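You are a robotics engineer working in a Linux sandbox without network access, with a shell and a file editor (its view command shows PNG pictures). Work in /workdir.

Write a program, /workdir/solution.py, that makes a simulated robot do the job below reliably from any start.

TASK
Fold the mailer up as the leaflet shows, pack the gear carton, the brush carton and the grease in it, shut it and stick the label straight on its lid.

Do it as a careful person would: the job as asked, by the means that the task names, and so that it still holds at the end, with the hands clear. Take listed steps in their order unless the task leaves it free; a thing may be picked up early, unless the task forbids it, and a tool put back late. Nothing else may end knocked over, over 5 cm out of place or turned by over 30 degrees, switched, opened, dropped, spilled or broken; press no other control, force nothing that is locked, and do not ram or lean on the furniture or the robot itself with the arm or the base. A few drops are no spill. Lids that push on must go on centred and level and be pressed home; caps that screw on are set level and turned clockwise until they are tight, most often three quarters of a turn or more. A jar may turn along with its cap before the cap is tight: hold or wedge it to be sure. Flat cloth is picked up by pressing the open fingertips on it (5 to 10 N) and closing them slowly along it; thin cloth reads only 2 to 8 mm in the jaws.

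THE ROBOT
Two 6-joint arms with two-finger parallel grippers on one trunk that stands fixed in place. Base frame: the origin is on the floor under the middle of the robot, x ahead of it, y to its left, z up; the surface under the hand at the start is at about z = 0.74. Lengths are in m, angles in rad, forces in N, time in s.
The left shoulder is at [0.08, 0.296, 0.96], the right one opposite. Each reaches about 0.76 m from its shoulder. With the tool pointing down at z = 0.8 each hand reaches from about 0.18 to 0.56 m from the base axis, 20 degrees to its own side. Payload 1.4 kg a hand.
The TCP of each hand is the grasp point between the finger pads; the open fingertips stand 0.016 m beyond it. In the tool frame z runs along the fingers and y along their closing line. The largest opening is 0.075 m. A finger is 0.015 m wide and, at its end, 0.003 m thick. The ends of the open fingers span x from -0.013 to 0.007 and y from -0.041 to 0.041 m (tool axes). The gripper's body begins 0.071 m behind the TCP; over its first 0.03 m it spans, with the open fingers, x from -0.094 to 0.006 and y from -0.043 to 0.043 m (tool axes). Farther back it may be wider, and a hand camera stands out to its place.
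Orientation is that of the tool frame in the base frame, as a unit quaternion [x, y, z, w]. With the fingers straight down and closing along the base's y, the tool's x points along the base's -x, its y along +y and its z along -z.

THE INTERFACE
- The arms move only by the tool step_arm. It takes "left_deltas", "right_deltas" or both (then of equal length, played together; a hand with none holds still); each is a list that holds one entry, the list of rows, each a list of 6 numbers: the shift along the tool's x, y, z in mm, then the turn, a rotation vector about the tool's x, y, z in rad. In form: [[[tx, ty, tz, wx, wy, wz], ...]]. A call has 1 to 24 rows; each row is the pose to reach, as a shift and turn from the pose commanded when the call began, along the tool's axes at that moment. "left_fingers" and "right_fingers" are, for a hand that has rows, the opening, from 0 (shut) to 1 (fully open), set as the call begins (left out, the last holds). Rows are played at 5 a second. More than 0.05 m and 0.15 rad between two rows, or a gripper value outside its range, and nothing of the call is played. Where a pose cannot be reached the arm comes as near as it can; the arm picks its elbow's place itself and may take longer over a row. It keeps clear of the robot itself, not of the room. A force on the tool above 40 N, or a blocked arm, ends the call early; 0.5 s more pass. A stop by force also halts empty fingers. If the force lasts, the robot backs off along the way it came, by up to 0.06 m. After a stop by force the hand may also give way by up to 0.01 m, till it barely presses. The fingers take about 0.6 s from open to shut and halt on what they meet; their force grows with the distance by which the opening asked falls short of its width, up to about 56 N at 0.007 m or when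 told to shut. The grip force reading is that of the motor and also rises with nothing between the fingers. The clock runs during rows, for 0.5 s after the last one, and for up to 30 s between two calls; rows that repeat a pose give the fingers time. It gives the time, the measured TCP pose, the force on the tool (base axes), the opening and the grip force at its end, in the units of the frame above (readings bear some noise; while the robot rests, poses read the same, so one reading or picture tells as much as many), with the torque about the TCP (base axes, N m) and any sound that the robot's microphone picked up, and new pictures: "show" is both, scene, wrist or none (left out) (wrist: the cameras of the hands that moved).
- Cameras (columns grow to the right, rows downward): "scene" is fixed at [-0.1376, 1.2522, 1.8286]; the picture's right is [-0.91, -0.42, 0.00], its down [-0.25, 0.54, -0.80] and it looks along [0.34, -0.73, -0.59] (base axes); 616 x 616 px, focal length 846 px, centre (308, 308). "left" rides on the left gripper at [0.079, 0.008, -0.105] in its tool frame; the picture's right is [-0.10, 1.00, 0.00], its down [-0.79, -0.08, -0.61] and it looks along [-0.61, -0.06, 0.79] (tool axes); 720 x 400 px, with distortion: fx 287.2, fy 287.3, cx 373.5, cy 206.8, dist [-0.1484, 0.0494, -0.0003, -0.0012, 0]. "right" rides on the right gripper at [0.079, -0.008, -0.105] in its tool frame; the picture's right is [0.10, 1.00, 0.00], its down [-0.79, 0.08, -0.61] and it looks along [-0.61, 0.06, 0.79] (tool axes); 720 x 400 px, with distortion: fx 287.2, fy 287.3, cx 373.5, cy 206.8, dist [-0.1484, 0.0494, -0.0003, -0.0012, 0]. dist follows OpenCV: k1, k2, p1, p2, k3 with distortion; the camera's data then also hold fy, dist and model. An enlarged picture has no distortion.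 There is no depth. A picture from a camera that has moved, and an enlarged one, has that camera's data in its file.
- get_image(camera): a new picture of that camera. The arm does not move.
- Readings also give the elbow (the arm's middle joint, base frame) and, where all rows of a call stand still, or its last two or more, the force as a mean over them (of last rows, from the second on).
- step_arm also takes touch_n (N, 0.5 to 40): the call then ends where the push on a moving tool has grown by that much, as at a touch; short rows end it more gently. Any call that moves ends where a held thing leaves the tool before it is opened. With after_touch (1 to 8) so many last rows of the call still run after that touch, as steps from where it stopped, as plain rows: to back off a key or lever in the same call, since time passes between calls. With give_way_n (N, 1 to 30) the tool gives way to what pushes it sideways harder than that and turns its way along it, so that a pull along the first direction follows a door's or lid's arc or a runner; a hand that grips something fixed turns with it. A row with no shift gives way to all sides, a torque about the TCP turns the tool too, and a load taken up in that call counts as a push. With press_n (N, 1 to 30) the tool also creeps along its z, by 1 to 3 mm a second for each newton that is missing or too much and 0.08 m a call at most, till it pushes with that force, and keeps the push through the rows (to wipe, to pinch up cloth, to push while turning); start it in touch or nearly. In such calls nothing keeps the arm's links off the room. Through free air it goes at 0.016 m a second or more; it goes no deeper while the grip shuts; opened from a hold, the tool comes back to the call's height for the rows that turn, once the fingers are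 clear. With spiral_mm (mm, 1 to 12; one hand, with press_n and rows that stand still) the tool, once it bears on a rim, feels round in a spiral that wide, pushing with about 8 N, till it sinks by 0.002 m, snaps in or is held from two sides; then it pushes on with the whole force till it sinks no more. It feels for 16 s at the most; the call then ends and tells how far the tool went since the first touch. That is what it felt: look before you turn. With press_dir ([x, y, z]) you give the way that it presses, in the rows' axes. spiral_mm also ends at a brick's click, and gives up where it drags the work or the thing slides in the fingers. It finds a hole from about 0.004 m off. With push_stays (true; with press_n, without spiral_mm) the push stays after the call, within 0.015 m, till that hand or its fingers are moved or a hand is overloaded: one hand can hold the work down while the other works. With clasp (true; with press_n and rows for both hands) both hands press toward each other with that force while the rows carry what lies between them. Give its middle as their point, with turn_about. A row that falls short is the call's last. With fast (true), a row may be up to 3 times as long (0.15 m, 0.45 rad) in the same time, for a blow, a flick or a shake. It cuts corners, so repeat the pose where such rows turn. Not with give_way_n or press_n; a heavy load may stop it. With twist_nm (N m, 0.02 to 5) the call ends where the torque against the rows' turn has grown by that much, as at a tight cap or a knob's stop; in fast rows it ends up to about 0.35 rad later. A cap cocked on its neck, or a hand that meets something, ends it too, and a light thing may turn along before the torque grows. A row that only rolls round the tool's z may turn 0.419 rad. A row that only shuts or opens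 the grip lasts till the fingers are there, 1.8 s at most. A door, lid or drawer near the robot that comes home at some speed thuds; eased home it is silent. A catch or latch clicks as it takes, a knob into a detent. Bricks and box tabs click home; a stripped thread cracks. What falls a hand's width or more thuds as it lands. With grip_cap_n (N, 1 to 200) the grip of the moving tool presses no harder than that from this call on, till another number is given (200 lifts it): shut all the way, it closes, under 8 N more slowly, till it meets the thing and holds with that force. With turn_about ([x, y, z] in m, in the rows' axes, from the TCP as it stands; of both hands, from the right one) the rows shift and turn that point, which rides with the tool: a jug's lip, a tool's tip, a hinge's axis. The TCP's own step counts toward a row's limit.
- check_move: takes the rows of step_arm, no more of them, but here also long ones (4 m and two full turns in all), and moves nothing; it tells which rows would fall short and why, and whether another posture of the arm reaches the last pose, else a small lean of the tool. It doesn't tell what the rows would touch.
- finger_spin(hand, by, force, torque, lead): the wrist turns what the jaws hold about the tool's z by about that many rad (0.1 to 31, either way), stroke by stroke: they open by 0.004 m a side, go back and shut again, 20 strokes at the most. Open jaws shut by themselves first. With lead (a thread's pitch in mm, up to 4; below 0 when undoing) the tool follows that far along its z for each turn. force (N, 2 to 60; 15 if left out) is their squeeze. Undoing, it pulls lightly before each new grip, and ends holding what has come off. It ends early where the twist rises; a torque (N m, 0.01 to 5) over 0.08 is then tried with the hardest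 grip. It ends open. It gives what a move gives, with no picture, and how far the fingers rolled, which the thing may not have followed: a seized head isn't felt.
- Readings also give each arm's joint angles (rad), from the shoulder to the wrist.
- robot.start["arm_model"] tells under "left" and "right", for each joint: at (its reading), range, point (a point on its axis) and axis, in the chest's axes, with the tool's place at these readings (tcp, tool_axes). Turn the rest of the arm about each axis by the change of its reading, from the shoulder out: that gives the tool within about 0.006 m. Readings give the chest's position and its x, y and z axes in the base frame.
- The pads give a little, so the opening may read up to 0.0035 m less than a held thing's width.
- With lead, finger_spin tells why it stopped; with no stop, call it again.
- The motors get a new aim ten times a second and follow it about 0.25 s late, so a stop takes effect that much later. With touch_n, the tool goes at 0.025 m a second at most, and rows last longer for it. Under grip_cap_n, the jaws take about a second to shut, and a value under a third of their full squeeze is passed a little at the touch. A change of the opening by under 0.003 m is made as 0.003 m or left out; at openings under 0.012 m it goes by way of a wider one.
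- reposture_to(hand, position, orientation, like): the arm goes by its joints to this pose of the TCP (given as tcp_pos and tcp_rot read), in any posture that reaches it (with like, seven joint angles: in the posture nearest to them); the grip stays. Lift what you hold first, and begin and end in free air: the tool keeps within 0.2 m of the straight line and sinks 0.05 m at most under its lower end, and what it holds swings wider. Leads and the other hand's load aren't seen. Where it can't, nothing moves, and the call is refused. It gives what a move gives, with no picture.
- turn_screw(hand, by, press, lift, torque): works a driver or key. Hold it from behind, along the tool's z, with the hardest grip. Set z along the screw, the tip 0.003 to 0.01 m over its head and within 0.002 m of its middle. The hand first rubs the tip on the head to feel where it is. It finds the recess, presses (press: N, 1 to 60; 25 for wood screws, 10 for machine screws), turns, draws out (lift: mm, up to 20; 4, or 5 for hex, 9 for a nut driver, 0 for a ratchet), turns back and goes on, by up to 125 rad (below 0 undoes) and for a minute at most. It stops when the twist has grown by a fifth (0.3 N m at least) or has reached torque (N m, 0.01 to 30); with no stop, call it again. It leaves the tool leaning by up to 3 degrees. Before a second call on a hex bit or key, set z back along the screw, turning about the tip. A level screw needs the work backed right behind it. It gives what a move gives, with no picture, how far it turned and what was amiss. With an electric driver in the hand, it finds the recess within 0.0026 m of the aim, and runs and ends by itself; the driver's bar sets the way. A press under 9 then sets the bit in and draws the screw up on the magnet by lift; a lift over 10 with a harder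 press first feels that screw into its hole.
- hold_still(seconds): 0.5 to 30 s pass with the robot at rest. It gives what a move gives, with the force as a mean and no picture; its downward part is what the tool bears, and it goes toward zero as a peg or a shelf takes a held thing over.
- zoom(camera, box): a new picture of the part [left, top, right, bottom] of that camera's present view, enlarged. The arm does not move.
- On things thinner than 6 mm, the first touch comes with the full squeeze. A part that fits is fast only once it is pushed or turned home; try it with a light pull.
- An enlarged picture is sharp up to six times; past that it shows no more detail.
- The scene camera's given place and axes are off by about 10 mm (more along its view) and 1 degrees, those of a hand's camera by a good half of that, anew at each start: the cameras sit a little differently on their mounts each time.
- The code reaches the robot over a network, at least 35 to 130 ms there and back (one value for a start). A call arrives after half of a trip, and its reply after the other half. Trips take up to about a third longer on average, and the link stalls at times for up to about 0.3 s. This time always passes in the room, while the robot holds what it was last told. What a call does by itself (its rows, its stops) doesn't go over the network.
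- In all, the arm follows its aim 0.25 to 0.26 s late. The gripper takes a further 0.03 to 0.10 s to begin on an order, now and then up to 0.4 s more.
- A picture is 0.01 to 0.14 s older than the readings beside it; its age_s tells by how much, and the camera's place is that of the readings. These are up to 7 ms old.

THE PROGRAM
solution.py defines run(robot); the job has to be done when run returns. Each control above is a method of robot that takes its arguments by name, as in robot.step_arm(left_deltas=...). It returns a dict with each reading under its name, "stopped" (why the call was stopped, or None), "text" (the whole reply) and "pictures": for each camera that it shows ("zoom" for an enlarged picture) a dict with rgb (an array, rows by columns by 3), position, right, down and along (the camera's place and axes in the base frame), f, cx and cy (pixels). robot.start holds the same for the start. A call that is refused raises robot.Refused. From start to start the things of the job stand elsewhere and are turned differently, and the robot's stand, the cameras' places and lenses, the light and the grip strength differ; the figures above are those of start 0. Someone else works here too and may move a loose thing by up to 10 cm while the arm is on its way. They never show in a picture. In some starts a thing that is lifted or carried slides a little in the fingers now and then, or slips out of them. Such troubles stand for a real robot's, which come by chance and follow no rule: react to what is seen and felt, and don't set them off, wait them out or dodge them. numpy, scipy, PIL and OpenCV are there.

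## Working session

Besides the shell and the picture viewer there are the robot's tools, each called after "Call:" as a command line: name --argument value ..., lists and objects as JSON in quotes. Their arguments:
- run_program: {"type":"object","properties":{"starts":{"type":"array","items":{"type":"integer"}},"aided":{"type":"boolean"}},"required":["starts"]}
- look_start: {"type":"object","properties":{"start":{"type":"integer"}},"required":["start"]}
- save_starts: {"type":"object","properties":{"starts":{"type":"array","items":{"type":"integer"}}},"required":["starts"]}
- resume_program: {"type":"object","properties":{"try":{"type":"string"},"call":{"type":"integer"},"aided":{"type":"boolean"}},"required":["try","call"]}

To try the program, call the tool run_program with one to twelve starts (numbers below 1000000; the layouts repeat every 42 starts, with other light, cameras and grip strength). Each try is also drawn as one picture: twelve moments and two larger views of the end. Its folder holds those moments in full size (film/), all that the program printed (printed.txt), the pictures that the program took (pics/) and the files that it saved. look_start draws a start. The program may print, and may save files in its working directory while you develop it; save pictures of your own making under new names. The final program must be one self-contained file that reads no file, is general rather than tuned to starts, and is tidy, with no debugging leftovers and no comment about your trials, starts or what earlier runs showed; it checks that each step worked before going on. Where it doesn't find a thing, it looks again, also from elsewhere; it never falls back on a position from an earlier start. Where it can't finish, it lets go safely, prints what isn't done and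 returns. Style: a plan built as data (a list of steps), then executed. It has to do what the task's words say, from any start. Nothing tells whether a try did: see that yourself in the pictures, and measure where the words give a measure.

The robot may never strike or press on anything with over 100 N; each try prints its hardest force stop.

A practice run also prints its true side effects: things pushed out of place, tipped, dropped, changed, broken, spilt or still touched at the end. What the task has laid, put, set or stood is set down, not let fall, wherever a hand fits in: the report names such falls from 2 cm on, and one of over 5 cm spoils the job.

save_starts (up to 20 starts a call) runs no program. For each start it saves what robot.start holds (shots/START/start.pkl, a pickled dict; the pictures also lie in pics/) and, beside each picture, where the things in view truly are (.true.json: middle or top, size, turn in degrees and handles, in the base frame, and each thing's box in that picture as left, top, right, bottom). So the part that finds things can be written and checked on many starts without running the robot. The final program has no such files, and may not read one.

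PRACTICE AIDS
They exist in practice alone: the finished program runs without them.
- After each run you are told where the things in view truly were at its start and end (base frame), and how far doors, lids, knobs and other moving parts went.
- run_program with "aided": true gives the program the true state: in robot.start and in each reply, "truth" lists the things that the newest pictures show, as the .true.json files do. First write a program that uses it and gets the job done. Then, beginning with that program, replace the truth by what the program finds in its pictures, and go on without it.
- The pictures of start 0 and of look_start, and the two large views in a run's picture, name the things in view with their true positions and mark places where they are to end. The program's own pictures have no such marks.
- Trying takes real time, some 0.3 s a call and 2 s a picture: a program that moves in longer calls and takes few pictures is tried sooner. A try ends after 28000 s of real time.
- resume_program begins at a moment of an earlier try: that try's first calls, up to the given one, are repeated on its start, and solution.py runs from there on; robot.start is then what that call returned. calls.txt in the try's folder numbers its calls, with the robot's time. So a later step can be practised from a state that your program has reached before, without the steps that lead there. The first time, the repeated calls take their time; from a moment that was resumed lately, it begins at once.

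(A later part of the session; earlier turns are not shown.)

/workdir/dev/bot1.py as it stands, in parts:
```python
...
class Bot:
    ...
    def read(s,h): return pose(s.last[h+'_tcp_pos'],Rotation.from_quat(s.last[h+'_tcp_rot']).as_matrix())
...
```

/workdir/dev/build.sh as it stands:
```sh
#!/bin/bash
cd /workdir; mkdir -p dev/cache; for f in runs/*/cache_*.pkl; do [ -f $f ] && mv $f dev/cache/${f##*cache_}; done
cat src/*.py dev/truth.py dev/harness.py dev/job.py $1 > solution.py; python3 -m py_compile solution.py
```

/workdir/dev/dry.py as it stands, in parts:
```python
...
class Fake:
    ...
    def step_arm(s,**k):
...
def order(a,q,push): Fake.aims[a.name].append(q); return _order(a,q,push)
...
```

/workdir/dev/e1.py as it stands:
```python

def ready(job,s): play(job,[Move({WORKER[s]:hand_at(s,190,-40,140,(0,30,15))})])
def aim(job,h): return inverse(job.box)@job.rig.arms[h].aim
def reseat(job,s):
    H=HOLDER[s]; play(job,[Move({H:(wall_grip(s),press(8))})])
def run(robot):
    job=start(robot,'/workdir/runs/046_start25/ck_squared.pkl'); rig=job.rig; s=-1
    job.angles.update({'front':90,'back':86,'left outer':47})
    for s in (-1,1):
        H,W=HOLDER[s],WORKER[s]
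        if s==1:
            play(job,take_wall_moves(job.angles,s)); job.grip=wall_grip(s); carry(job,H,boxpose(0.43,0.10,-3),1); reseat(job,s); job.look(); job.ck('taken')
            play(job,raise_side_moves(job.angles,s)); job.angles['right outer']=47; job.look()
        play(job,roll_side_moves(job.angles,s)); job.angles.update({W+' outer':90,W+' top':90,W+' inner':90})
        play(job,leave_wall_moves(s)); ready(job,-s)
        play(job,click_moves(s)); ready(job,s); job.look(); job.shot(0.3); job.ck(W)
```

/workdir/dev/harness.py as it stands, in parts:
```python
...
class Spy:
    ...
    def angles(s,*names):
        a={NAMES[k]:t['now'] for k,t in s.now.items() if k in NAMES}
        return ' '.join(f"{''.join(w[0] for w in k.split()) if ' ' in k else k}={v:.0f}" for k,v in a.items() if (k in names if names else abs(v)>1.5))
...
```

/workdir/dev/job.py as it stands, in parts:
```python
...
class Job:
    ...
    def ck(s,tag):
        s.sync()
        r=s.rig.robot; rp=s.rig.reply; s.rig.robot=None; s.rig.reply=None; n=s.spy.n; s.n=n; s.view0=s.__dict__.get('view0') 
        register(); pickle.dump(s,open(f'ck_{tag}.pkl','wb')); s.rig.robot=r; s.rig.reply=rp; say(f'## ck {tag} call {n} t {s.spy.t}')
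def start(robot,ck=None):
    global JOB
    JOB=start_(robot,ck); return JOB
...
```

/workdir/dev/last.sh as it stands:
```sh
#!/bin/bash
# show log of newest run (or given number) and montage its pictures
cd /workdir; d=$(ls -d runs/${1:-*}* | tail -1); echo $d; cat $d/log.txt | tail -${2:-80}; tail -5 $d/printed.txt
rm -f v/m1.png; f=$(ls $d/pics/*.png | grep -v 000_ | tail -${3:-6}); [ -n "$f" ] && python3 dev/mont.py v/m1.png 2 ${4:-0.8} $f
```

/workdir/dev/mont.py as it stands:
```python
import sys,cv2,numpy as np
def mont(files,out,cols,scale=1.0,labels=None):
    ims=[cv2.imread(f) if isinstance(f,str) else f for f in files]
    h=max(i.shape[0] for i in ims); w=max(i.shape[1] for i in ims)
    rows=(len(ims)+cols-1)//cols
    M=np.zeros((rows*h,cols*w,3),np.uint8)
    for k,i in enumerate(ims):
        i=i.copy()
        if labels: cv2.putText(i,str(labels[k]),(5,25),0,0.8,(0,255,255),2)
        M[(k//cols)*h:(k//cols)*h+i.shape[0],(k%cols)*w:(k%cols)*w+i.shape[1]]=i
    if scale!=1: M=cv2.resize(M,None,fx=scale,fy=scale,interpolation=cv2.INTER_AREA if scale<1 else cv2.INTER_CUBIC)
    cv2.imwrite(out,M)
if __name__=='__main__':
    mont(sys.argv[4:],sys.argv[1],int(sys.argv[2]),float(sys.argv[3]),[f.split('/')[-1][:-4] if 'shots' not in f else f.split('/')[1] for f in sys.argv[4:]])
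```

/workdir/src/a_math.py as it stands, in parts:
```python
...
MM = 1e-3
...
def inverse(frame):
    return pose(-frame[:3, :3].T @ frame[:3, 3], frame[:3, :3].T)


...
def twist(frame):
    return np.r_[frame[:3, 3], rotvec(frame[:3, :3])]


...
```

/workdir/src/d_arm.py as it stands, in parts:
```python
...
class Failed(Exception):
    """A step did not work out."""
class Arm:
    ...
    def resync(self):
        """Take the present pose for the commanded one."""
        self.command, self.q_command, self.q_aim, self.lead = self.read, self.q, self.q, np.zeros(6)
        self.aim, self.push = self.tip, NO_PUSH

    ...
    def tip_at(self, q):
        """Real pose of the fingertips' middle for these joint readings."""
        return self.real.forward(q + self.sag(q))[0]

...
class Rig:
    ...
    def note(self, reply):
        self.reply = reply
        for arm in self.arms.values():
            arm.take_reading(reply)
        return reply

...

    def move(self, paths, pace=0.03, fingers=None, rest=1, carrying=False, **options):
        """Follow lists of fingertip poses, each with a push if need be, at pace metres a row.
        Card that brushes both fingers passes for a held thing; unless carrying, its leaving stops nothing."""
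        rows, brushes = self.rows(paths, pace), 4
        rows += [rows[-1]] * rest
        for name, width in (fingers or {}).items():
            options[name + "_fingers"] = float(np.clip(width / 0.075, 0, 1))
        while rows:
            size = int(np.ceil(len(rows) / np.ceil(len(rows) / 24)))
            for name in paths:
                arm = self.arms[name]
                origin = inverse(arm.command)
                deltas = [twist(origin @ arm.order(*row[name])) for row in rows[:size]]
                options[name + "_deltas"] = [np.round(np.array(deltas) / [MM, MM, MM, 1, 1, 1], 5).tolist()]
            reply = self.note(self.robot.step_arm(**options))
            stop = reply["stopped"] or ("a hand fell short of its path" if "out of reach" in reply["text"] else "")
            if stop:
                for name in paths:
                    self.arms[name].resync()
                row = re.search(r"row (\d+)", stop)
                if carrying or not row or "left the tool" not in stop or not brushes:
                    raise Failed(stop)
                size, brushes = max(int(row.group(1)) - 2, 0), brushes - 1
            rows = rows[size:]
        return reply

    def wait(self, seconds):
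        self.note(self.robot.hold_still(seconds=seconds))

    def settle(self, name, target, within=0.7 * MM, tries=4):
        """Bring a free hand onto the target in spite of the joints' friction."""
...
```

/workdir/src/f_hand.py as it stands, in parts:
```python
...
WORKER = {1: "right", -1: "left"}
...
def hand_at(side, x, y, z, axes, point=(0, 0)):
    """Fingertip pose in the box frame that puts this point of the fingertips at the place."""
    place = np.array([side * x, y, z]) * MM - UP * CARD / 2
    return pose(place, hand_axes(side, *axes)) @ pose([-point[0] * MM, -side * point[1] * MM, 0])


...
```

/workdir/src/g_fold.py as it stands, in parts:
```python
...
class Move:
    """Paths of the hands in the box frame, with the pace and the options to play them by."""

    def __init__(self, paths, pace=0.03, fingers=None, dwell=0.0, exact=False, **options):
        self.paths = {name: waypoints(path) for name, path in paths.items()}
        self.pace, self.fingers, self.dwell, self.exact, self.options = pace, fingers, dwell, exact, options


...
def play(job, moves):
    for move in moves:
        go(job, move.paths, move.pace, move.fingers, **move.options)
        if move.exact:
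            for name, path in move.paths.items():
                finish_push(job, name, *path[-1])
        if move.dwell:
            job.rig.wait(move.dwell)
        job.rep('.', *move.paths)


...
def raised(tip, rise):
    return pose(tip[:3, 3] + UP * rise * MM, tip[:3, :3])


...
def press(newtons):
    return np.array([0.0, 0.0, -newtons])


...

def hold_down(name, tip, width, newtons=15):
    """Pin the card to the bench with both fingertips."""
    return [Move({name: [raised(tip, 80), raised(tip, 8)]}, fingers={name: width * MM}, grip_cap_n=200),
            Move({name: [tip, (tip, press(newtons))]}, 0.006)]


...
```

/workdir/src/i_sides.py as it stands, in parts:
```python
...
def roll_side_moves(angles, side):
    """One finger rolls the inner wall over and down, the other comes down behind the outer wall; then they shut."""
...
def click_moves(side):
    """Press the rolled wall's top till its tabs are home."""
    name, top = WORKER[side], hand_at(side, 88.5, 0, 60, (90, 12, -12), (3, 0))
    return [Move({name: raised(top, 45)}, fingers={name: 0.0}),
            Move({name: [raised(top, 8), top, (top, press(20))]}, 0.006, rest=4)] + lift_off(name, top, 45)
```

Call:
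resume_program --try "runs/046_start25" --call 110 --aided true

```text
start 25: the program crashed; ended at 360 s after 42 calls; force stops 1, the hardest at 58 N; side effects: sp box front is still touched; sp label is still touched; picture: runs/047_start25/film.png
truly, at the start (base frame, m): mailer middle [0.378, 0.029, 0.741], turned -98.0 degrees; gear carton middle [0.332, 0.429, 0.75], turned 99.0 degrees; mailer inside top [0.382, 0.028, 0.743], turned -98.0 degrees; brush carton middle [0.478, 0.304, 0.749], turned 145.0 degrees; grease middle [0.57, 0.261, 0.75], turned 3.0 degrees; label middle [0.486, -0.283, 0.815], turned -114.0 degrees; label feeder middle [0.525, -0.3, 0.777], turned -114.0 degrees; mailer right inner wall middle [0.351, -0.156, 0.741], turned to 0.0 degrees (shut 90.0, open 0.0); mailer right wall top middle [0.356, -0.124, 0.741], turned to 0.0 degrees (shut 90.0, open 0.0); mailer right outer wall middle [0.361, -0.092, 0.741], turned to -0.0 degrees (shut 90.0, open 0.0); mailer right front ear middle [0.278, -0.072, 0.741], turned to -0.0 degrees (shut 90.0, open 0.0); mailer right back ear middle [0.445, -0.097, 0.741], turned to 0.0 degrees (shut 90.0, open 0.0); mailer left inner wall middle [0.405, 0.214, 0.741], turned to 0.0 degrees (shut 90.0, open 0.0); mailer right lid wing middle [0.532, -0.098, 0.741], turned to 0.0 degrees (shut 90.0, open 0.0)
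truly, at the end (base frame, m): mailer middle [0.424, 0.094, 0.742], turned -93.0 degrees; gear carton middle [0.332, 0.429, 0.75], turned 99.0 degrees; mailer inside top [0.428, 0.094, 0.744], turned -93.0 degrees; brush carton middle [0.478, 0.304, 0.749], turned 145.0 degrees; grease middle [0.57, 0.261, 0.75], turned 3.0 degrees; label middle [0.49, -0.284, 0.81], turned -114.0 degrees; mailer left front ear middle [0.398, 0.186, 0.769], turned to 89.5 degrees (shut 90.0, open 0.0); mailer left wall top middle [0.429, 0.185, 0.8], turned to 81.5 degrees (shut 90.0, open 0.0); mailer left inner wall middle [0.428, 0.181, 0.772], turned to 97.7 degrees (shut 90.0, open 0.0); mailer front wall middle [0.368, 0.098, 0.771], turned to 90.9 degrees (shut 90.0, open 0.0); mailer left outer wall middle [0.429, 0.188, 0.771], turned to 89.6 degrees (shut 90.0, open 0.0); mailer right inner wall middle [0.413, -0.092, 0.744], turned to -0.3 degrees (shut 90.0, open 0.0); mailer left back ear middle [0.461, 0.183, 0.77], turned to 89.5 degrees (shut 90.0, open 0.0); mailer right wall top middle [0.415, -0.06, 0.744], turned to -0.2 degrees (shut 90.0, open 0.0); mailer back wall middle [0.481, 0.091, 0.772], turned to 88.5 degrees (shut 90.0, open 0.0); mailer right outer wall middle [0.417, -0.028, 0.743], turned to 0.6 degrees (shut 90.0, open 0.0)
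truly, parts that move: mailer right inner wall turns from 90 (shut) to 0 (open) degrees: 0 at the start, -0.3 to 0.5 on the way, -0.3 at the end; mailer right wall top turns from 90 (shut) to 0 (open) degrees: 0 at the start, -1.4 to 0.2 on the way, -0.2 at the end; mailer right outer wall turns from 90 (shut) to 0 (open) degrees: -0 at the start, -0.5 to 2.6 on the way, 0.6 at the end; mailer right front ear turns from 90 (shut) to 0 (open) degrees: -0 at the start, -4.2 to 164.3 on the way, 90.3 at the end; mailer right back ear turns from 90 (shut) to 0 (open) degrees: 0 at the start, -29.7 to 154 on the way, 85.3 at the end; mailer left inner wall turns from 90 (shut) to 0 (open) degrees: 0 at the start, 0 to 99.2 on the way, 97.7 at the end; mailer right lid wing turns from 90 (shut) to 0 (open) degrees: 0 at the start, 0 to 0.3 on the way, 0.3 at the end; mailer left back ear turns from 90 (shut) to 0 (open) degrees: 0.1 at the start, -29.7 to 160.6 on the way, 89.5 at the end
Traceback (most recent call last):
  File "solution.py", line 1233, in run
    play(job,roll_side_moves(job.angles,s)); job.angles.update({W+' outer':90,W+' top':90,W+' inner':90})
    ~~~~^^^^^^^^^^^^^^^^^^^^^^^^^^^^^^^^^^^
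  File "solution.py", line 827, in play
    go(job, move.paths, move.pace, move.fingers, **move.options)
    ~~^^^^^^^^^^^^^^^^^^^^^^^^^^^^^^^^^^^^^^^^^^^^^^^^^^^^^^^^^^
  File "solution.py", line 822, in go
    return job.rig.move({name: to_world(job, path) for name, path in paths.items()}, pace, fingers, **options)
           ~~~~~~~~~~~~^^^^^^^^^^^^^^^^^^^^^^^^^^^^^^^^^^^^^^^^^^^^^^^^^^^^^^^^^^^^^^^^^^^^^^^^^^^^^^^^^^^^^^^
  File "solution.py", line 623, in move
    raise Failed(stop)
<run_path>.Failed: stopped in row 8 (right hand): the force on the tool passed its limit at 58 N (the readings are from after the stop); the commanded pose is now the measured one
```

```bash
cd /workdir && dev/last.sh "" 70 2 0.8 | cut -c1-220 | head -42
```

```text
runs/047_start25
. L [-199 -11 45] m [0 1 0] F [0.2 0.4 0. ] w 51.6 0 raw [2, 7] | box [0 0 0] 0 0 rfe=91 front=89 rbe=86 lo=47 lfe=93 lbe=89
. L [-120 -9 90] m [0 -1 -1] F [0.8 0. -0.3] w 51.6 0 raw [3, 8] | box [0 0 0] 0 0 li=2 rfe=91 lt=3 front=89 lo=89 lfe=93 lbe=89 rbe=86
. L [-92 -6 84] m [0 2 2] F [1.4 0.6 -1.8] w 51.6 0 raw [3, 7] | box [0 0 0] 0 0 li=12 lt=40 rfe=91 front=89 lo=90 lfe=93 lbe=91 rbe=86
. L [-84 -4 57] m [4 1 2] F [-0.2 -0.1 -1.7] w 51.6 0 raw [3, 7] | box [0 0 0] 0 0 lt=92 li=10 lo=90 rfe=91 lfe=93 lbe=91 front=89 rbe=86
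. L [-82 -2 47] m [5 -2 -3] F [-0.1 0.7 -3.6] w 47.8 0 raw [3, 8] | box [0 0 0] 0 0 lt=98 li=22 lo=89 lfe=93 rfe=91 lbe=90 front=89 rbe=86
. L [-75 0 34] m [-3 -3 -3] F [-0.3 0.1 -2.9] w 41.8 0 raw [3, 8] | box [0 -1 0] 0 0 li=34 lt=98 lo=89 lfe=93 rfe=91 lbe=89 front=89 rbe=86 back=86
. L [-78 -1 22] m [-3 -3 -2] F [-0.3 -0.2 -2.5] w 35.9 1 raw [3, 7] | box [0 -1 0] 0 0 li=48 lo=90 lfe=93 lt=98 rfe=91 lbe=90 front=89 rbe=86 back=86
. L [-82 -1 19] m [-1 -3 -5] F [0.4 1.4 -3.9] w 27.0 1 raw [3, 7] | box [0 -1 0] 0 0 li=59 lo=90 lfe=92 lt=98 rfe=91 lbe=90 front=89 rbe=86 back=86
. L [-85 -1 20] m [-2 -3 -5] F [0.1 1.9 -4.5] w 19.2 7 raw [4, 8] | box [0 -1 0] 0 0 li=85 lo=90 lfe=92 lt=81 rfe=91 lbe=90 front=89 rbe=86 back=86
   >> 120 heard: click, click
. L [-92 -10 10] m [3 6 5] F [0.2 0.3 -0.7] w 14.0 0 raw [2, 1] | box [-2 0 1] 1 0 lfe=90 lo=90 li=99 lt=81 rfe=91 lbe=90 front=88 rbe=86 back=88
. L [-92 -10 10] m [2 6 5] F [-0. 0.2 -0.5] w 8.6 35 raw [1, 1] | box [-2 0 0] 1 0 lfe=90 lo=90 li=99 lt=81 rfe=91 lbe=90 front=88 rbe=86 back=88
. L [-90 -6 15] m [0 2 1] F [0.1 0.5 -0.5] w 29.7 0 raw [1, 1] | box [-2 0 0] 1 0 lfe=90 li=98 lo=90 lt=81 rfe=91 lbe=90 front=88 rbe=86 back=88
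. L [-91 -5 113] m [1 2 3] F [-0.4 -1.2 1.7] w 29.7 0 raw [1, 0] | box [-2 -1 1] 1 0 rfe=91 front=88 lt=81 li=98 lo=90 lfe=90 rbe=86 lbe=90
. R [42 -41 54] m [10 -16 -17] F [0. -0.5 -4.5] w 2.7 54 raw [0, 1] | box [-11 16 0] 21 3 rfe=91 lt=81 front=88 lfe=90 li=98 lo=90 lbe=90 rbe=86
. R [41 -39 56] m [11 -18 -19] F [0.1 -0.7 -4.8] w 27.5 0 raw [1, 2] | box [-11 18 0] 0 0 rfe=90 front=88 lt=81 lfe=90 li=98 lo=90 rbe=86 lbe=90
. R [45 -43 142] m [7 -14 -25] F [0. -0.9 -5.8] w 27.5 0 raw [0, 2] | box [-12 18 0] 0 0 lt=81 lfe=90 li=98 lo=90 lbe=90 front=88 rfe=90
. R [183 -30 156] m [7 -10 -16] F [2.3 -0.9 -2.7] w 27.5 0 raw [1, 1] | box [-12 18 0] 0 0 lt=81 lfe=90 li=98 lo=90 lbe=90 front=88 back=88
. L [-85 0 105] m [-1 0 1] F [-0.1 0. 0.3] w 0.0 41 raw [4, 1] | box [-12 18 0] 0 0 lt=81 li=98 lfe=90 lo=90 lbe=90 front=88 back=88
. L [-118 -68 9] m [32 68 51] F [-0.5 -0.4 0.1] w 0.0 41 raw [2, 1] | box [-47 -21 2] 1 0 lfe=90 li=98 lo=90 lt=81 front=88 lbe=90 back=88 rfe=90
. L [-85 -1 66] m [0 1 2] F [-0.4 -0.3 1.2] w 0.0 41 raw [1, 2] | box [-47 -21 2] 0 0 lt=81 li=98 lbe=90 lo=90 back=88 lfe=90 front=88
. L [-86 -2 106] m [1 2 -1] F [-0. 0.3 -0.4] w 0.0 42 raw [1, 2] | box [-47 -21 2] 0 0 lt=81 li=98 lbe=90 lo=90 back=88 lfe=90 front=88
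. L [-190 -41 139] m [0 1 1] F [0.1 -0.2 0.5] w 0.0 42 raw [3, 2] | box [-47 -21 2] 0 0 lt=81 lo=90 lfe=90 li=98 lbe=90
## ck left call 135 t 321.3
. L [-53 -60 66] m [1 2 0] F [-0.3 -0.2 0.5] w 32.1 0 raw [1, 2] | box [-1 0 1] 0 0 lfe=90 lt=81 li=98 front=88 lo=90 lbe=90 back=88 rfe=90
. L [-53 -59 37] m [1 1 0] F [0.2 0.1 -0.3] w 32.1 0 raw [1, 1] | box [-1 0 1] 0 0 lfe=90 lt=81 li=98 front=88 lo=90 lbe=90 back=88 rfe=90
. L [-52 -57 37] m [0 1 1] F [0.1 0.1 0.2] w 2.7 54 raw [2, 1] | box [0 0 0] 1 0 lfe=90 lt=81 li=98 front=90 lo=90 lbe=90 back=88 rfe=90
. L [-53 -56 36] m [1 0 1] F [0.1 -0. -7.8] w 2.7 54 raw [8, 1] | box [0 0 0] 0 0 lfe=90 lt=81 li=98 front=90 lo=90 lbe=90 back=88 rfe=90
moved L [-51 -58 36] m [-1 2 1] F [-0.3 0.1 0.4] w 2.7 54 raw [2, 1] | box [3 -2 0] 1 0 lfe=90 lt=81 li=98 front=90 lo=90 lbe=90 back=88 rfe=90
. L [-52 -58 36] m [0 1 1] F [-0.1 0. -7.6] w 2.7 54 raw [10, 1] | box [3 -2 0] 1 0 lfe=90 lt=81 li=98 front=90 lo=90 lbe=90 back=88 rfe=90
## ck taken call 142 t 334.6
. R [216 -14 76] m [18 -12 -19] F [9. -4.4 1.3] w 0.0 42 raw [9, 2] | box [0 0 0] 1 0 lfe=90 lt=81 li=98 front=90 lo=90 lbe=90 back=88
. L [-53 -33 80] m [1 1 0] F [-0.1 0.1 0.2] w 2.7 54 raw [4, 1] | box [1 5 0] 23 24 lfe=90 lt=81 li=98 front=90 lo=90 lbe=90 back=88
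. R [180 -1 32] m [18 -25 -25] F [7. -3.5 1. ] w 0.0 42 raw [3, 2] | box [-1 8 -1] 23 22 lfe=90 lt=82 li=98 front=91 lo=90 lbe=90 rfe=90
. L [-54 -60 38] m [2 3 1] F [0.2 0.2 0.2] w 2.7 54 R [182 10 38] m [22 -20 -25] F [6.9 -3.2 1.4] w 0.0 42 raw [6, 3] | box [-2 -4 0] 1 1 lfe=90 lt=82 li=98 front=91 lo=90 lbe=90 rbe=85
. L [-54 -60 36] m [2 4 1] F [0.4 0.3 -8.2] w 2.7 54 raw [9, 1] | box [-1 -4 0] 0 0 lfe=90 lt=82 li=98 front=91 lo=90 lbe=90 rbe=85
. R [67 3 133] m [19 -14 -35] F [-0.9 1.7 -6.1] w 0.0 41 raw [10, 2] | box [-1 -4 0] 0 0 lfe=90 lt=82 li=98 front=91 lo=90 lbe=90 rfe=90
. R [188 3 136] m [13 -13 -22] F [4.5 -2.4 -2. ] w 0.0 42 raw [10, 3] | box [-2 -4 0] 1 0 lfe=90 lt=82 li=98 front=91 lo=90 lbe=90 back=88
    return job.rig.move({name: to_world(job, path) for name, path in paths.items()}, pace, fingers, **options)
           ~~~~~~~~~~~~^^^^^^^^^^^^^^^^^^^^^^^^^^^^^^^^^^^^^^^^^^^^^^^^^^^^^^^^^^^^^^^^^^^^^^^^^^^^^^^^^^^^^^^
  File "solution.py", line 623, in move
```

View /workdir/runs/047_start25/film.png

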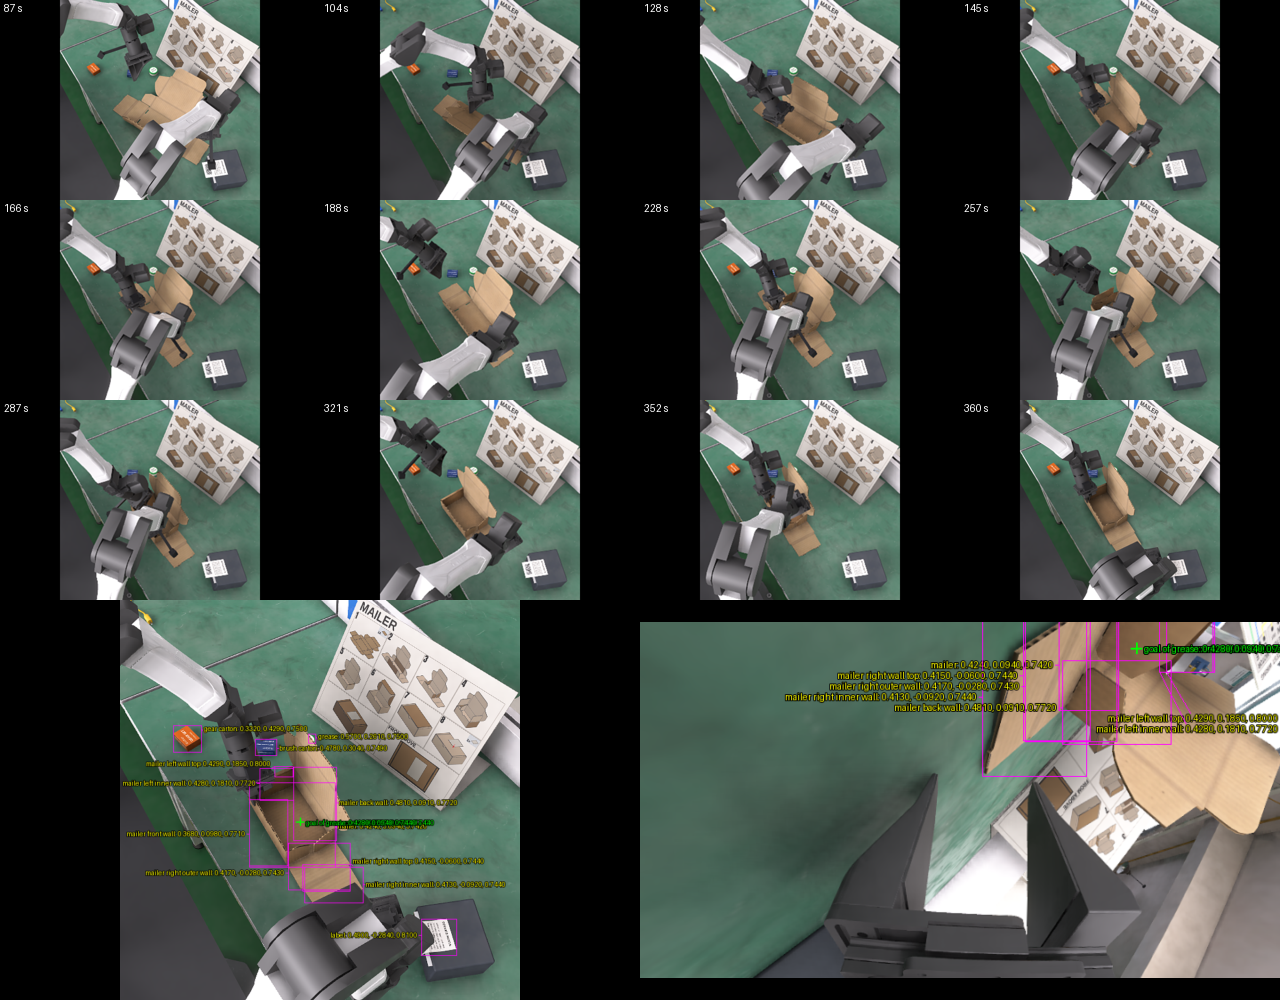

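```bash
cd /workdir && python3 - <<'EOF'
s=open('src/d_arm.py').read()
a=s.index('    def move(self, paths'); b=s.index('    def wait(')
s=s[:a]+'''    def move(self, paths, pace=0.03, fingers=None, rest=1, carrying=False, **options):
        """Follow lists of fingertip poses, each with a push if need be, at pace metres a row.
        Card that brushes both fingers passes for a held thing; unless carrying, its leaving stops nothing."""
        rows, brushes = self.rows(paths, pace), 4
        rows += [rows[-1]] * rest
        for name, width in (fingers or {}).items():
            options[name + "_fingers"] = float(np.clip(width / 0.075, 0, 1))
        while rows:
            size = int(np.ceil(len(rows) / np.ceil(len(rows) / 24)))
            for name in rows[0]:
                arm = self.arms[name]
                origin = inverse(arm.command)
                deltas = [twist(origin @ arm.order(*row[name])) for row in rows[:size]]
                options[name + "_deltas"] = [np.round(np.array(deltas) / [MM, MM, MM, 1, 1, 1], 5).tolist()]
            reply = self.note(self.robot.step_arm(**options))
            stop = reply["stopped"] or ("a hand fell short of its path" if "out of reach" in reply["text"] else "")
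            if stop:
                idle = {name: (arm.aim, arm.push) for name, arm in self.arms.items() if name not in paths}
                for arm in self.arms.values():
                    arm.resync()
                row = re.search(r"row (\\d+)", stop)
                if carrying or not row or "left the tool" not in stop or not brushes:
                    raise Failed(stop)
                size, brushes = max(int(row.group(1)) - 1, 0), brushes - 1
                goal = {name: (self.arms[name].tip_at(q), push) for name, (q, push) in rows[size].items()}
                self.move({**goal, **idle}, 0.02, rest=0)
            rows = rows[size:]
        return reply

'''+s[b:]
open('src/d_arm.py','w').write(s)

s=open('src/g_fold.py').read()
s=s.replace('''def hold_down(''','''def bear_down(name, tip, newtons):
    """Build up a press in stages, so that a hand that finds nothing under it doesn't run far."""
    return [Move({name: (tip, press(force))}, 0.006, firm=True) for force in np.linspace(5, newtons, 1 + round(newtons / 10))]


def hold_down(''')
s=s.replace("Move({name: [tip, (tip, press(newtons))]}, 0.006)]","Move({name: tip}, 0.006, rest=0)] + bear_down(name, tip, newtons)")
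s=s.replace("exact=False, **options):","exact=False, firm=False, **options):").replace("self.pace, self.fingers, self.dwell, self.exact, self.options = pace, fingers, dwell, exact, options","self.pace, self.fingers, self.dwell, self.options = pace, fingers, dwell, options\n        self.exact, self.firm = exact, firm")
s=s.replace("""        if move.dwell:""","""        if move.firm:
            for name in move.paths:
                arm = job.rig.arms[name]
                if np.linalg.norm((arm.aim - arm.tip)[:3, 3]) > 0.012:
                    raise Failed(f"the {name} hand slid off")
        if move.dwell:""")
open('src/g_fold.py','w').write(s)
s=open('src/i_sides.py').read()
s=s.replace("Move({name: [raised(top, 8), top, (top, press(20))]}, 0.006, rest=4)] + lift_off","Move({name: [raised(top, 8), top]}, 0.006, rest=0)] + bear_down(name, top, 16) + lift_off")
open('src/i_sides.py','w').write(s)
EOF
dev/build.sh dev/e1.py && python3 dev/dry.py 25 1 | grep -E 'feeder|carton|grease|joint|body|arms|dry|Fail|wing|lid'
```

```text
. L:front=-1 L:left top=9 L:left inner=9 L:tuck=-1 L:lid=8
. L:lid=8 L:tuck=-1 L:front=-1 R:right inner=-0
dry ok: calls 63 pics 2 t 123
```

Call:
resume_program --try "runs/046_start25" --call 110 --aided true

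```text
start 25: the program crashed; ended at 403 s after 69 calls; force stops 0; side effects: sp box right inner is still touched; picture: runs/048_start25/film.png
truly, at the start (base frame, m): mailer middle [0.378, 0.029, 0.741], turned -98.0 degrees; gear carton middle [0.332, 0.429, 0.75], turned 99.0 degrees; mailer inside top [0.382, 0.028, 0.743], turned -98.0 degrees; brush carton middle [0.478, 0.304, 0.749], turned 145.0 degrees; grease middle [0.57, 0.261, 0.75], turned 3.0 degrees; label middle [0.486, -0.283, 0.815], turned -114.0 degrees; label feeder middle [0.525, -0.3, 0.777], turned -114.0 degrees; mailer right inner wall middle [0.351, -0.156, 0.741], turned to 0.0 degrees (shut 90.0, open 0.0); mailer right wall top middle [0.356, -0.124, 0.741], turned to 0.0 degrees (shut 90.0, open 0.0); mailer right outer wall middle [0.361, -0.092, 0.741], turned to -0.0 degrees (shut 90.0, open 0.0); mailer right front ear middle [0.278, -0.072, 0.741], turned to -0.0 degrees (shut 90.0, open 0.0); mailer right back ear middle [0.445, -0.097, 0.741], turned to 0.0 degrees (shut 90.0, open 0.0); mailer left inner wall middle [0.405, 0.214, 0.741], turned to 0.0 degrees (shut 90.0, open 0.0); mailer right lid wing middle [0.532, -0.098, 0.741], turned to 0.0 degrees (shut 90.0, open 0.0)
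truly, at the end (base frame, m): mailer middle [0.322, 0.031, 0.76], turned -10.0 degrees; gear carton middle [0.332, 0.429, 0.75], turned 99.0 degrees; mailer inside top [0.323, 0.035, 0.76], turned -10.0 degrees; brush carton middle [0.478, 0.304, 0.749], turned 145.0 degrees; grease middle [0.57, 0.261, 0.75], turned 3.0 degrees; label middle [0.486, -0.283, 0.815], turned -114.0 degrees; mailer right inner wall middle [0.463, 0.016, 0.792], turned to 8.5 degrees (shut 90.0, open 0.0); mailer right front ear middle [0.407, -0.008, 0.801], turned to 89.8 degrees (shut 90.0, open 0.0); mailer right wall top middle [0.471, 0.005, 0.764], turned to 101.0 degrees (shut 90.0, open 0.0); mailer right outer wall middle [0.443, 0.009, 0.761], turned to -0.2 degrees (shut 90.0, open 0.0); mailer right back ear middle [0.421, 0.059, 0.778], turned to 85.7 degrees (shut 90.0, open 0.0); mailer right lid wing middle [0.444, 0.12, 0.841], turned to 0.2 degrees (shut 90.0, open 0.0); mailer tuck flap middle [0.349, 0.177, 0.91], turned to -0.0 degrees (shut 90.0, open 0.0); mailer front wall middle [0.314, -0.015, 0.807], turned to 83.7 degrees (shut 90.0, open 0.0); mailer back wall middle [0.335, 0.098, 0.767], turned to 79.4 degrees (shut 90.0, open 0.0); mailer lid middle [0.342, 0.138, 0.84], turned to 0.7 degrees (shut 90.0, open 0.0)
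truly, parts that move: mailer right inner wall turns from 90 (shut) to 0 (open) degrees: 0 at the start, -4.5 to 11.3 on the way, 8.5 at the end; mailer right wall top turns from 90 (shut) to 0 (open) degrees: 0 at the start, -0.3 to 101 on the way, 101 at the end; mailer right outer wall turns from 90 (shut) to 0 (open) degrees: -0 at the start, -0.2 to 90.5 on the way, -0.2 at the end; mailer right front ear turns from 90 (shut) to 0 (open) degrees: -0 at the start, -0 to 92.2 on the way, 89.8 at the end; mailer right back ear turns from 90 (shut) to 0 (open) degrees: 0 at the start, 0 to 90.9 on the way, 85.7 at the end; mailer left inner wall turns from 90 (shut) to 0 (open) degrees: 0 at the start, 0 to 109.7 on the way, 105.1 at the end; mailer right lid wing turns from 90 (shut) to 0 (open) degrees: 0 at the start, 0 to 0.3 on the way, 0.2 at the end; mailer front wall turns from 90 (shut) to 0 (open) degrees: 89 at the start, 83.7 to 90.4 on the way, 83.7 at the end
Traceback (most recent call last):
  File "solution.py", line 1249, in run
    play(job,click_moves(s)); ready(job,s); job.look(); job.shot(0.3); job.ck(W)
    ~~~~^^^^^^^^^^^^^^^^^^^^
  File "solution.py", line 839, in play
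    raise Failed(f"the {name} hand slid off")
<run_path>.Failed: the right hand slid off
```

```bash
cd /workdir && dev/last.sh "" 70 2 0.8 | cut -c1-200 | sed -E 's/ (rfe|lfe|lbe|rbe)=(8[5-9]|9[0-3])//g; s/raw \[[0-9, ]*\] //' | sed -n '8,60p'
```

```text
. L [-78 -1 22] m [-3 -3 -3] F [-0.2 -0.2 -2.9] w 35.9 1 | box [0 -1 0] 0 0 li=48 lo=90 lt=99 front=89 back=86
. L [-82 -1 19] m [-1 -3 -4] F [0.5 1.9 -4.3] w 25.9 1 | box [0 -1 0] 0 0 li=60 lo=90 lt=98 front=89 back=86
. L [-85 -3 17] m [-2 -1 -2] F [-0. 0.3 -2.5] w 18.9 1 | box [-1 0 1] 0 0 li=91 lo=89 lt=78 front=89 back=86
. L [-88 -2 18] m [-2 -1 -3] F [0.2 0.7 -3.1] w 13.2 7 | box [-1 0 1] 0 0 li=105 lo=90 lt=70 front=89 back=86
. L [-91 -2 17] m [1 -2 -2] F [0.5 0.4 -2.8] w 8.6 33 | box [-1 0 1] 0 0 lo=90 li=110 lt=70 front=89
. L [-92 -5 16] m [2 2 0] F [0.5 0.8 -1. ] w 29.7 0 | box [-1 0 1] 0 0 lo=90 li=109 lt=70 front=89
. L [-90 -6 113] m [0 2 3] F [-0.2 -0.2 0.9] w 29.7 0 | box [-1 0 1] 0 0 front=89 lt=70 li=109 lo=90
. R [53 -56 37] m [-1 -1 0] F [-0.3 -0.2 0.1] w 2.7 54 | box [1 1 1] 1 0 front=89 lt=70 li=109 lo=90
. R [54 -56 36] m [-2 0 1] F [-0.7 0. -0.3] w 27.5 0 | box [1 1 1] 0 0 front=89 lt=70 li=109 lo=90
. R [55 -58 116] m [-3 1 1] F [-0.7 0.2 -0.3] w 27.5 0 | box [1 1 1] 0 0 lt=70 li=109 lo=90 front=89
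. R [191 -41 139] m [-1 1 1] F [-0.7 0.3 -0.3] w 27.5 0 | box [1 1 0] 0 0 lt=70 li=109 lo=90 front=89 back=86
. L [-85 -1 104] m [0 1 1] F [0. 0.3 0. ] w 0.0 42 | box [1 1 0] 0 0 lt=70 li=109 lo=90 front=89 back=86
. L [-86 -2 62] m [0 2 -1] F [0.2 0.8 -1.2] w 0.0 42 | box [1 1 0] 0 0 lt=70 li=109 lo=90 front=89 back=86
. L [-85 -2 61] m [0 2 -1] F [0.1 0.5 -5.8] w 0.0 42 | box [1 1 0] 0 0 lt=70 li=109 lo=90 front=89 back=86
. L [-85 -2 61] m [0 2 0] F [-0. 0.1 -10.8] w 0.0 41 | box [1 1 0] 0 0 lt=70 li=108 lo=90 front=89 back=86
. L [-86 -3 60] m [0 3 0] F [0.1 0.3 -16.7] w 0.0 42 | box [1 1 0] 0 0 lt=70 li=108 lo=90 front=89 back=86
. L [-86 -3 67] m [0 3 2] F [0. 0.2 0.2] w 0.0 41 | box [1 1 0] 0 0 lt=70 li=108 lo=90 front=89 back=86
. L [-86 -3 104] m [1 2 2] F [0.1 0.3 0.2] w 0.0 41 | box [1 1 0] 0 0 lt=70 li=108 lo=90 front=89 back=86
. L [-189 -40 138] m [-1 0 2] F [-0. 0. 0.7] w 0.0 42 | box [1 1 1] 0 0 lt=70 lo=90 li=108
## ck left call 139 t 324.0
. L [-51 -57 66] m [-1 0 1] F [-0.1 0.4 0.2] w 32.1 0 | box [0 0 0] 0 0 lt=70 li=108 front=89 lo=90 back=86
. L [-53 -60 35] m [1 3 2] F [-0.6 0.1 1. ] w 32.1 0 | box [0 0 0] 0 0 front=89 li=108 lt=70 lo=90 back=86
. L [-54 -59 35] m [2 3 2] F [-0. 0.3 0.4] w 2.7 54 | box [0 -3 0] 1 0 li=108 lt=70 front=90 lo=90 back=85
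. L [-54 -59 34] m [2 3 3] F [-0.2 0.2 -7.2] w 2.7 54 | box [0 -2 0] 1 0 li=108 lt=70 front=90 lo=90 back=85
moved L [-52 -58 35] m [0 1 2] F [-0.3 0.1 0.9] w 2.7 54 | box [3 -2 0] 1 0 li=108 lt=70 front=90 lo=90 back=85
. L [-52 -58 34] m [0 1 3] F [-0.3 -0. -6.7] w 2.7 54 | box [3 -2 0] 1 0 li=108 lt=70 front=90 lo=90 back=85
## ck taken call 146 t 337.9
. R [236 -27 56] m [-2 1 1] F [-1.9 1.1 -1.1] w 0.0 42 | box [0 0 0] 1 0 li=108 lt=70 front=90 lo=90 back=85
. L [-53 -34 80] m [1 2 0] F [0.3 0.4 -0.1] w 2.4 54 | box [2 4 0] 24 25 li=108 lt=70 front=90 lo=90 back=85
. R [201 -28 6] m [-3 2 1] F [-1.9 0.8 -1.1] w 0.0 42 | box [2 5 0] 24 25 li=108 lt=70 front=90 lo=90
. L [-54 -53 38] m [2 -4 1] F [0.7 0.2 -0.9] w 2.7 54 R [206 -15 12] m [-2 5 1] F [-2.4 1.1 -0.8] w 0.0 42 | box [-3 5 1] 2 2 ri=4 li=107 lt=70 front=88 lo=90 rt=4 ro=8
. L [-55 -55 34] m [3 -2 3] F [0. -0.5 -6.5] w 2.7 54 | box [-3 4 1] 0 0 ri=4 li=107 lt=70 front=90 lo=90 rt=5 ro=8
. R [86 -11 99] m [0 1 -1] F [-0.9 -0.3 -0.4] w 0.0 41 | box [-3 4 1] 1 0 ri=5 rt=6 li=107 lt=70 front=90 lo=90 ro=90
. R [202 -9 115] m [-1 -1 -1] F [-1.5 0.7 -1. ] w 0.0 41 | box [-3 4 1] 1 0 li=107 lt=70 front=90 lo=90 back=84
. R [135 -13 84] m [-2 3 2] F [-1. 0.9 -1.1] w 51.6 1 | box [0 0 0] 1 0 ri=2 rt=2 li=107 lt=70 front=90 lo=90 ro=50
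. R [120 -12 92] m [1 2 -3] F [-1.9 1.1 -2.2] w 51.6 0 | box [0 0 0] 0 0 ri=2 rt=2 li=107 lt=70 front=90 lo=90 ro=58
. R [92 -11 77] m [0 7 9] F [-0.8 -0.5 0.5] w 51.6 0 | box [0 0 0] 1 0 ri=3 rt=3 li=107 lt=70 ro=73 front=90 lo=90
. R [92 -12 46] m [-12 9 12] F [-0.7 -0.1 -0.4] w 51.6 0 | box [0 0 0] 1 0 rt=3 ro=76 ri=3 li=106 lt=70 front=90 lo=90
. R [94 -11 46] m [-17 7 -2] F [-0.8 2. -5.1] w 47.8 2 | box [0 0 0] 0 0 rt=7 ro=73 ri=6 li=106 lt=70 front=90 lo=90
. R [96 -11 45] m [-18 7 -14] F [-2.9 4.9 -11.5] w 42.1 2 | box [0 0 0] 0 0 rt=12 ro=70 ri=10 li=106 lt=70 front=90 lo=90
. R [109 -10 40] m [-29 6 -21] F [-4.1 5.9 -14.7] w 37.3 6 | box [0 0 0] 0 0 rt=24 ro=59 ri=11 li=106 lt=70 front=90 lo=90
. R [104 -8 45] m [-21 5 -30] F [-4. 7.9 -17.2] w 26.5 4 | box [0 2 0] 0 0 rt=23 ro=70 li=106 lt=70 front=89 lo=90
. R [85 -7 50] m [2 3 -35] F [-2.3 8.6 -17.1] w 20.3 2 | box [0 3 0] 0 0 rt=4 ri=-4 ro=90 li=106 lt=70 front=89 lo=90
. R [87 -7 50] m [2 3 -35] F [-2.4 8.5 -17.3] w 14.9 2 | box [0 3 0] 0 0 rt=5 ri=-4 ro=90 li=106 lt=70 front=89 lo=90
. R [92 -6 50] m [-2 3 -35] F [-2.6 8.5 -17.5] w 5.4 18 | box [0 3 0] 0 0 rt=6 ri=-4 ro=90 li=106 lt=70 front=89 lo=90
. R [82 -7 50] m [8 3 -34] F [-1.9 8.2 -14.8] w 30.8 1 | box [0 3 0] 0 0 rt=5 ri=-3 ro=88 li=106 lt=70 front=89 lo=90
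. R [89 -3 112] m [1 -1 4] F [1.3 -0.9 2.5] w 30.5 0 | box [0 3 0] 1 0 ri=2 li=105 lt=70 front=89 lo=90 rt=15
. L [-55 -55 35] m [3 -2 2] F [0.5 -0.5 1.1] w 2.7 54 | box [0 2 0] 1 0 ri=2 li=105 lt=70 front=89 lo=90 rt=16
. L [-55 -56 36] m [3 -1 1] F [1. 0.3 -0.6] w 27.5 0 | box [-10 3 -1] 1 0 ri=2 front=89 rt=16 li=105 lt=70 lo=90 ro=71
. L [-55 -60 115] m [3 3 2] F [0.5 0.1 0.8] w 27.5 0 | box [-10 4 -1] 1 1 ri=2 rt=16 ro=71 lt=70 front=89 li=105
. L [-191 -44 139] m [1 4 1] F [0.8 1.1 -0.6] w 27.5 0 | box [-11 4 0] 1 1 ri=2 rt=16 ro=71 lt=70 front=89
. R [63 20 125] m [22 -20 -19] F [3.4 -1.9 -1. ] w 1.9 53 | box [83 -67 83] 17 18 ri=4 rt=21 ro=83 front=84 back=82
. R [74 48 98] m [11 -48 -38] F [0. -4.7 -4.2] w 1.9 54 | box [74 -71 79] 19 19 ri=9 rt=73 ro=33 front=84 back=80
```

```bash
cd /workdir && cat > dev/e1.py <<'EOF'

def ready(job,s): play(job,[Move({WORKER[s]:hand_at(s,190,-40,140,(0,30,15))})])
def run(robot):
    job=start(robot,'/workdir/runs/046_start25/ck_squared.pkl'); rig=job.rig; s=-1; W=WORKER[s]
    job.angles.update({'front':90,'back':86,'left outer':47})
    play(job,roll_side_moves(job.angles,s)[:7]); job.ck('rolled')
    def astride(width,z,f=1.5): return hand_at(s,96.5-width/2,-6,z,(0,38,0),(3,0)),press(f)
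    def step(w,z,f=1.5,**k): play(job,[Move({W:astride(max(w,12),z,f)},0.003,fingers={W:w*MM},**k)])
    step(27,20); step(19,20); step(15,20); step(12,20); step(12,12,4)
    step(0,12,2,grip_cap_n=20,rest=4); step(0,12,12)
    play(job,[Move({W:astride(12,12,6)},0.003,fingers={W:0.012},grip_cap_n=200,rest=3)])
    step(12,20); step(20,20)
EOF
dev/build.sh dev/e1.py && python3 dev/dry.py 25 1 | grep -E 'feeder|carton|grease|joint|body|arms|dry|Fail|wing|lid'
cat > dev/l.sh <<'EOF'
#!/bin/bash
cd /workdir; d=$(ls -d runs/* | tail -1); tail -${1:-30} $d/log.txt | sed -E 's/ (rfe|lfe|lbe|rbe)=(8[5-9]|9[0-3])//g; s/raw \[[0-9, ]*\] //' | cut -c1-200
EOF
chmod +x dev/l.sh
```

```text
dry ok: calls 17 pics 0 t 25
```

Call:
resume_program --try "runs/046_start25" --call 110 --aided true

```text
start 25: the program ran to its end; ended at 305 s after 21 calls; force stops 0; side effects: sp box front is still touched; picture: runs/049_start25/film.png
truly, at the start (base frame, m): mailer middle [0.378, 0.029, 0.741], turned -98.0 degrees; gear carton middle [0.332, 0.429, 0.75], turned 99.0 degrees; mailer inside top [0.382, 0.028, 0.743], turned -98.0 degrees; brush carton middle [0.478, 0.304, 0.749], turned 145.0 degrees; grease middle [0.57, 0.261, 0.75], turned 3.0 degrees; label middle [0.486, -0.283, 0.815], turned -114.0 degrees; label feeder middle [0.525, -0.3, 0.777], turned -114.0 degrees; mailer right inner wall middle [0.351, -0.156, 0.741], turned to 0.0 degrees (shut 90.0, open 0.0); mailer right wall top middle [0.356, -0.124, 0.741], turned to 0.0 degrees (shut 90.0, open 0.0); mailer right outer wall middle [0.361, -0.092, 0.741], turned to -0.0 degrees (shut 90.0, open 0.0); mailer right front ear middle [0.278, -0.072, 0.741], turned to -0.0 degrees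 (shut 90.0, open 0.0); mailer right back ear middle [0.445, -0.097, 0.741], turned to 0.0 degrees (shut 90.0, open 0.0); mailer left inner wall middle [0.405, 0.214, 0.741], turned to 0.0 degrees (shut 90.0, open 0.0); mailer right lid wing middle [0.532, -0.098, 0.741], turned to 0.0 degrees (shut 90.0, open 0.0)
truly, at the end (base frame, m): mailer middle [0.43, 0.03, 0.742], turned -88.0 degrees; gear carton middle [0.332, 0.429, 0.75], turned 99.0 degrees; mailer inside top [0.434, 0.03, 0.743], turned -88.0 degrees; brush carton middle [0.478, 0.304, 0.749], turned 145.0 degrees; grease middle [0.57, 0.261, 0.75], turned 3.0 degrees; label middle [0.486, -0.283, 0.815], turned -114.0 degrees; mailer left front ear middle [0.395, 0.119, 0.77], turned to 89.5 degrees (shut 90.0, open 0.0); mailer left outer wall middle [0.427, 0.124, 0.771], turned to 89.6 degrees (shut 90.0, open 0.0); mailer left inner wall middle [0.427, 0.117, 0.772], turned to 98.8 degrees (shut 90.0, open 0.0); mailer left wall top middle [0.427, 0.12, 0.8], turned to 80.4 degrees (shut 90.0, open 0.0); mailer right front ear middle [0.4, -0.06, 0.77], turned to 90.6 degrees (shut 90.0, open 0.0); mailer left back ear middle [0.46, 0.121, 0.77], turned to 89.5 degrees (shut 90.0, open 0.0); mailer front wall middle [0.373, 0.029, 0.77], turned to 88.7 degrees (shut 90.0, open 0.0); mailer right back ear middle [0.465, -0.061, 0.77], turned to 85.6 degrees (shut 90.0, open 0.0); mailer right outer wall middle [0.433, -0.092, 0.742], turned to 0.4 degrees (shut 90.0, open 0.0); mailer left lid wing middle [0.486, 0.135, 0.855], turned to 1.4 degrees (shut 90.0, open 0.0)
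truly, parts that move: mailer right inner wall turns from 90 (shut) to 0 (open) degrees: 0 at the start, 0 to 0.3 on the way, 0.3 at the end; mailer right wall top turns from 90 (shut) to 0 (open) degrees: 0 at the start, -0.3 to 0 on the way, -0.3 at the end; mailer right outer wall turns from 90 (shut) to 0 (open) degrees: -0 at the start, -0 to 0.4 on the way, 0.4 at the end; mailer right front ear turns from 90 (shut) to 0 (open) degrees: -0 at the start, -0 to 90.6 on the way, 90.6 at the end; mailer right back ear turns from 90 (shut) to 0 (open) degrees: 0 at the start, 0 to 85.6 on the way, 85.6 at the end; mailer left inner wall turns from 90 (shut) to 0 (open) degrees: 0 at the start, 0 to 107.9 on the way, 98.8 at the end; mailer right lid wing turns from 90 (shut) to 0 (open) degrees: 0 at the start, 0 to 0.3 on the way, 0.3 at the end; mailer front wall turns from 90 (shut) to 0 (open) degrees: 89 at the start, 88.7 to 89.1 on the way, 88.7 at the end
```

```bash
cd /workdir && dev/l.sh 16
```

```text
. L [-83 -4 57] m [3 0 2] F [-0.2 -0.7 -1.2] w 51.6 0 | box [0 0 0] 0 0 lt=92 li=11 lo=90 front=89
. L [-82 -2 48] m [5 -2 -4] F [-0.1 1.3 -4.3] w 47.8 0 | box [0 0 0] 0 0 lt=98 li=21 lo=89 front=89
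. L [-75 0 35] m [-3 -4 -4] F [-0.2 0.2 -3.4] w 41.8 0 | box [0 0 0] 0 0 li=32 lt=98 lo=89 front=89
. L [-77 0 23] m [-3 -3 -3] F [-0.1 0.5 -3.4] w 35.9 1 | box [0 -1 0] 0 0 li=47 lo=90 lt=99 front=89 back=86
## ck rolled call 117 t 285.8
. L [-82 0 23] m [-1 -4 -1] F [-0.2 -1.2 -0.1] w 26.2 1 | box [0 -1 0] 0 0 li=58 lo=90 lt=99 front=89 back=86
. L [-85 -1 23] m [-2 -2 -1] F [-0.4 -0.8 -0.9] w 18.6 5 | box [0 0 0] 0 0 li=84 lo=89 lt=82 front=89
. L [-87 0 24] m [-2 -3 -2] F [-0.5 -0.7 -0.7] w 16.5 14 | box [0 0 0] 0 0 li=93 lo=90 lt=76 front=89
. L [-88 -2 22] m [-3 -2 0] F [-0.5 -0.7 -0.5] w 11.9 1 | box [0 0 1] 0 0 li=107 lo=90 lt=70 front=89
. L [-87 -3 16] m [-3 -1 -2] F [0. 1.2 -5.6] w 12.4 2 | box [0 0 1] 0 0 lo=90 li=107 lt=70 front=89 back=86
. L [-89 -3 16] m [-2 -1 -2] F [0.1 0.7 -3.2] w 8.6 33 | box [0 0 1] 1 0 lo=90 li=108 lt=72 front=89 back=86
. L [-89 -3 15] m [-1 -1 -1] F [-0.2 -0. -12.2] w 8.6 33 | box [0 0 1] 0 0 lo=90 li=108 lt=72 front=89 back=86
. L [-90 -11 8] m [0 7 6] F [-1.3 -0.4 -3.6] w 11.9 0 | box [0 0 1] 1 0 lo=90 li=100 lt=80 front=89 back=86
   >> 130 heard: click, click
. L [-90 -11 17] m [0 7 5] F [-0.7 0.7 -0.8] w 11.6 0 | box [-1 0 1] 1 0 lo=90 li=99 lt=80 front=89
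. L [-90 -13 16] m [4 9 6] F [0.1 0.9 -1.1] w 19.7 0 | box [-1 0 1] 1 0 lo=90 li=99 lt=80 front=89
```

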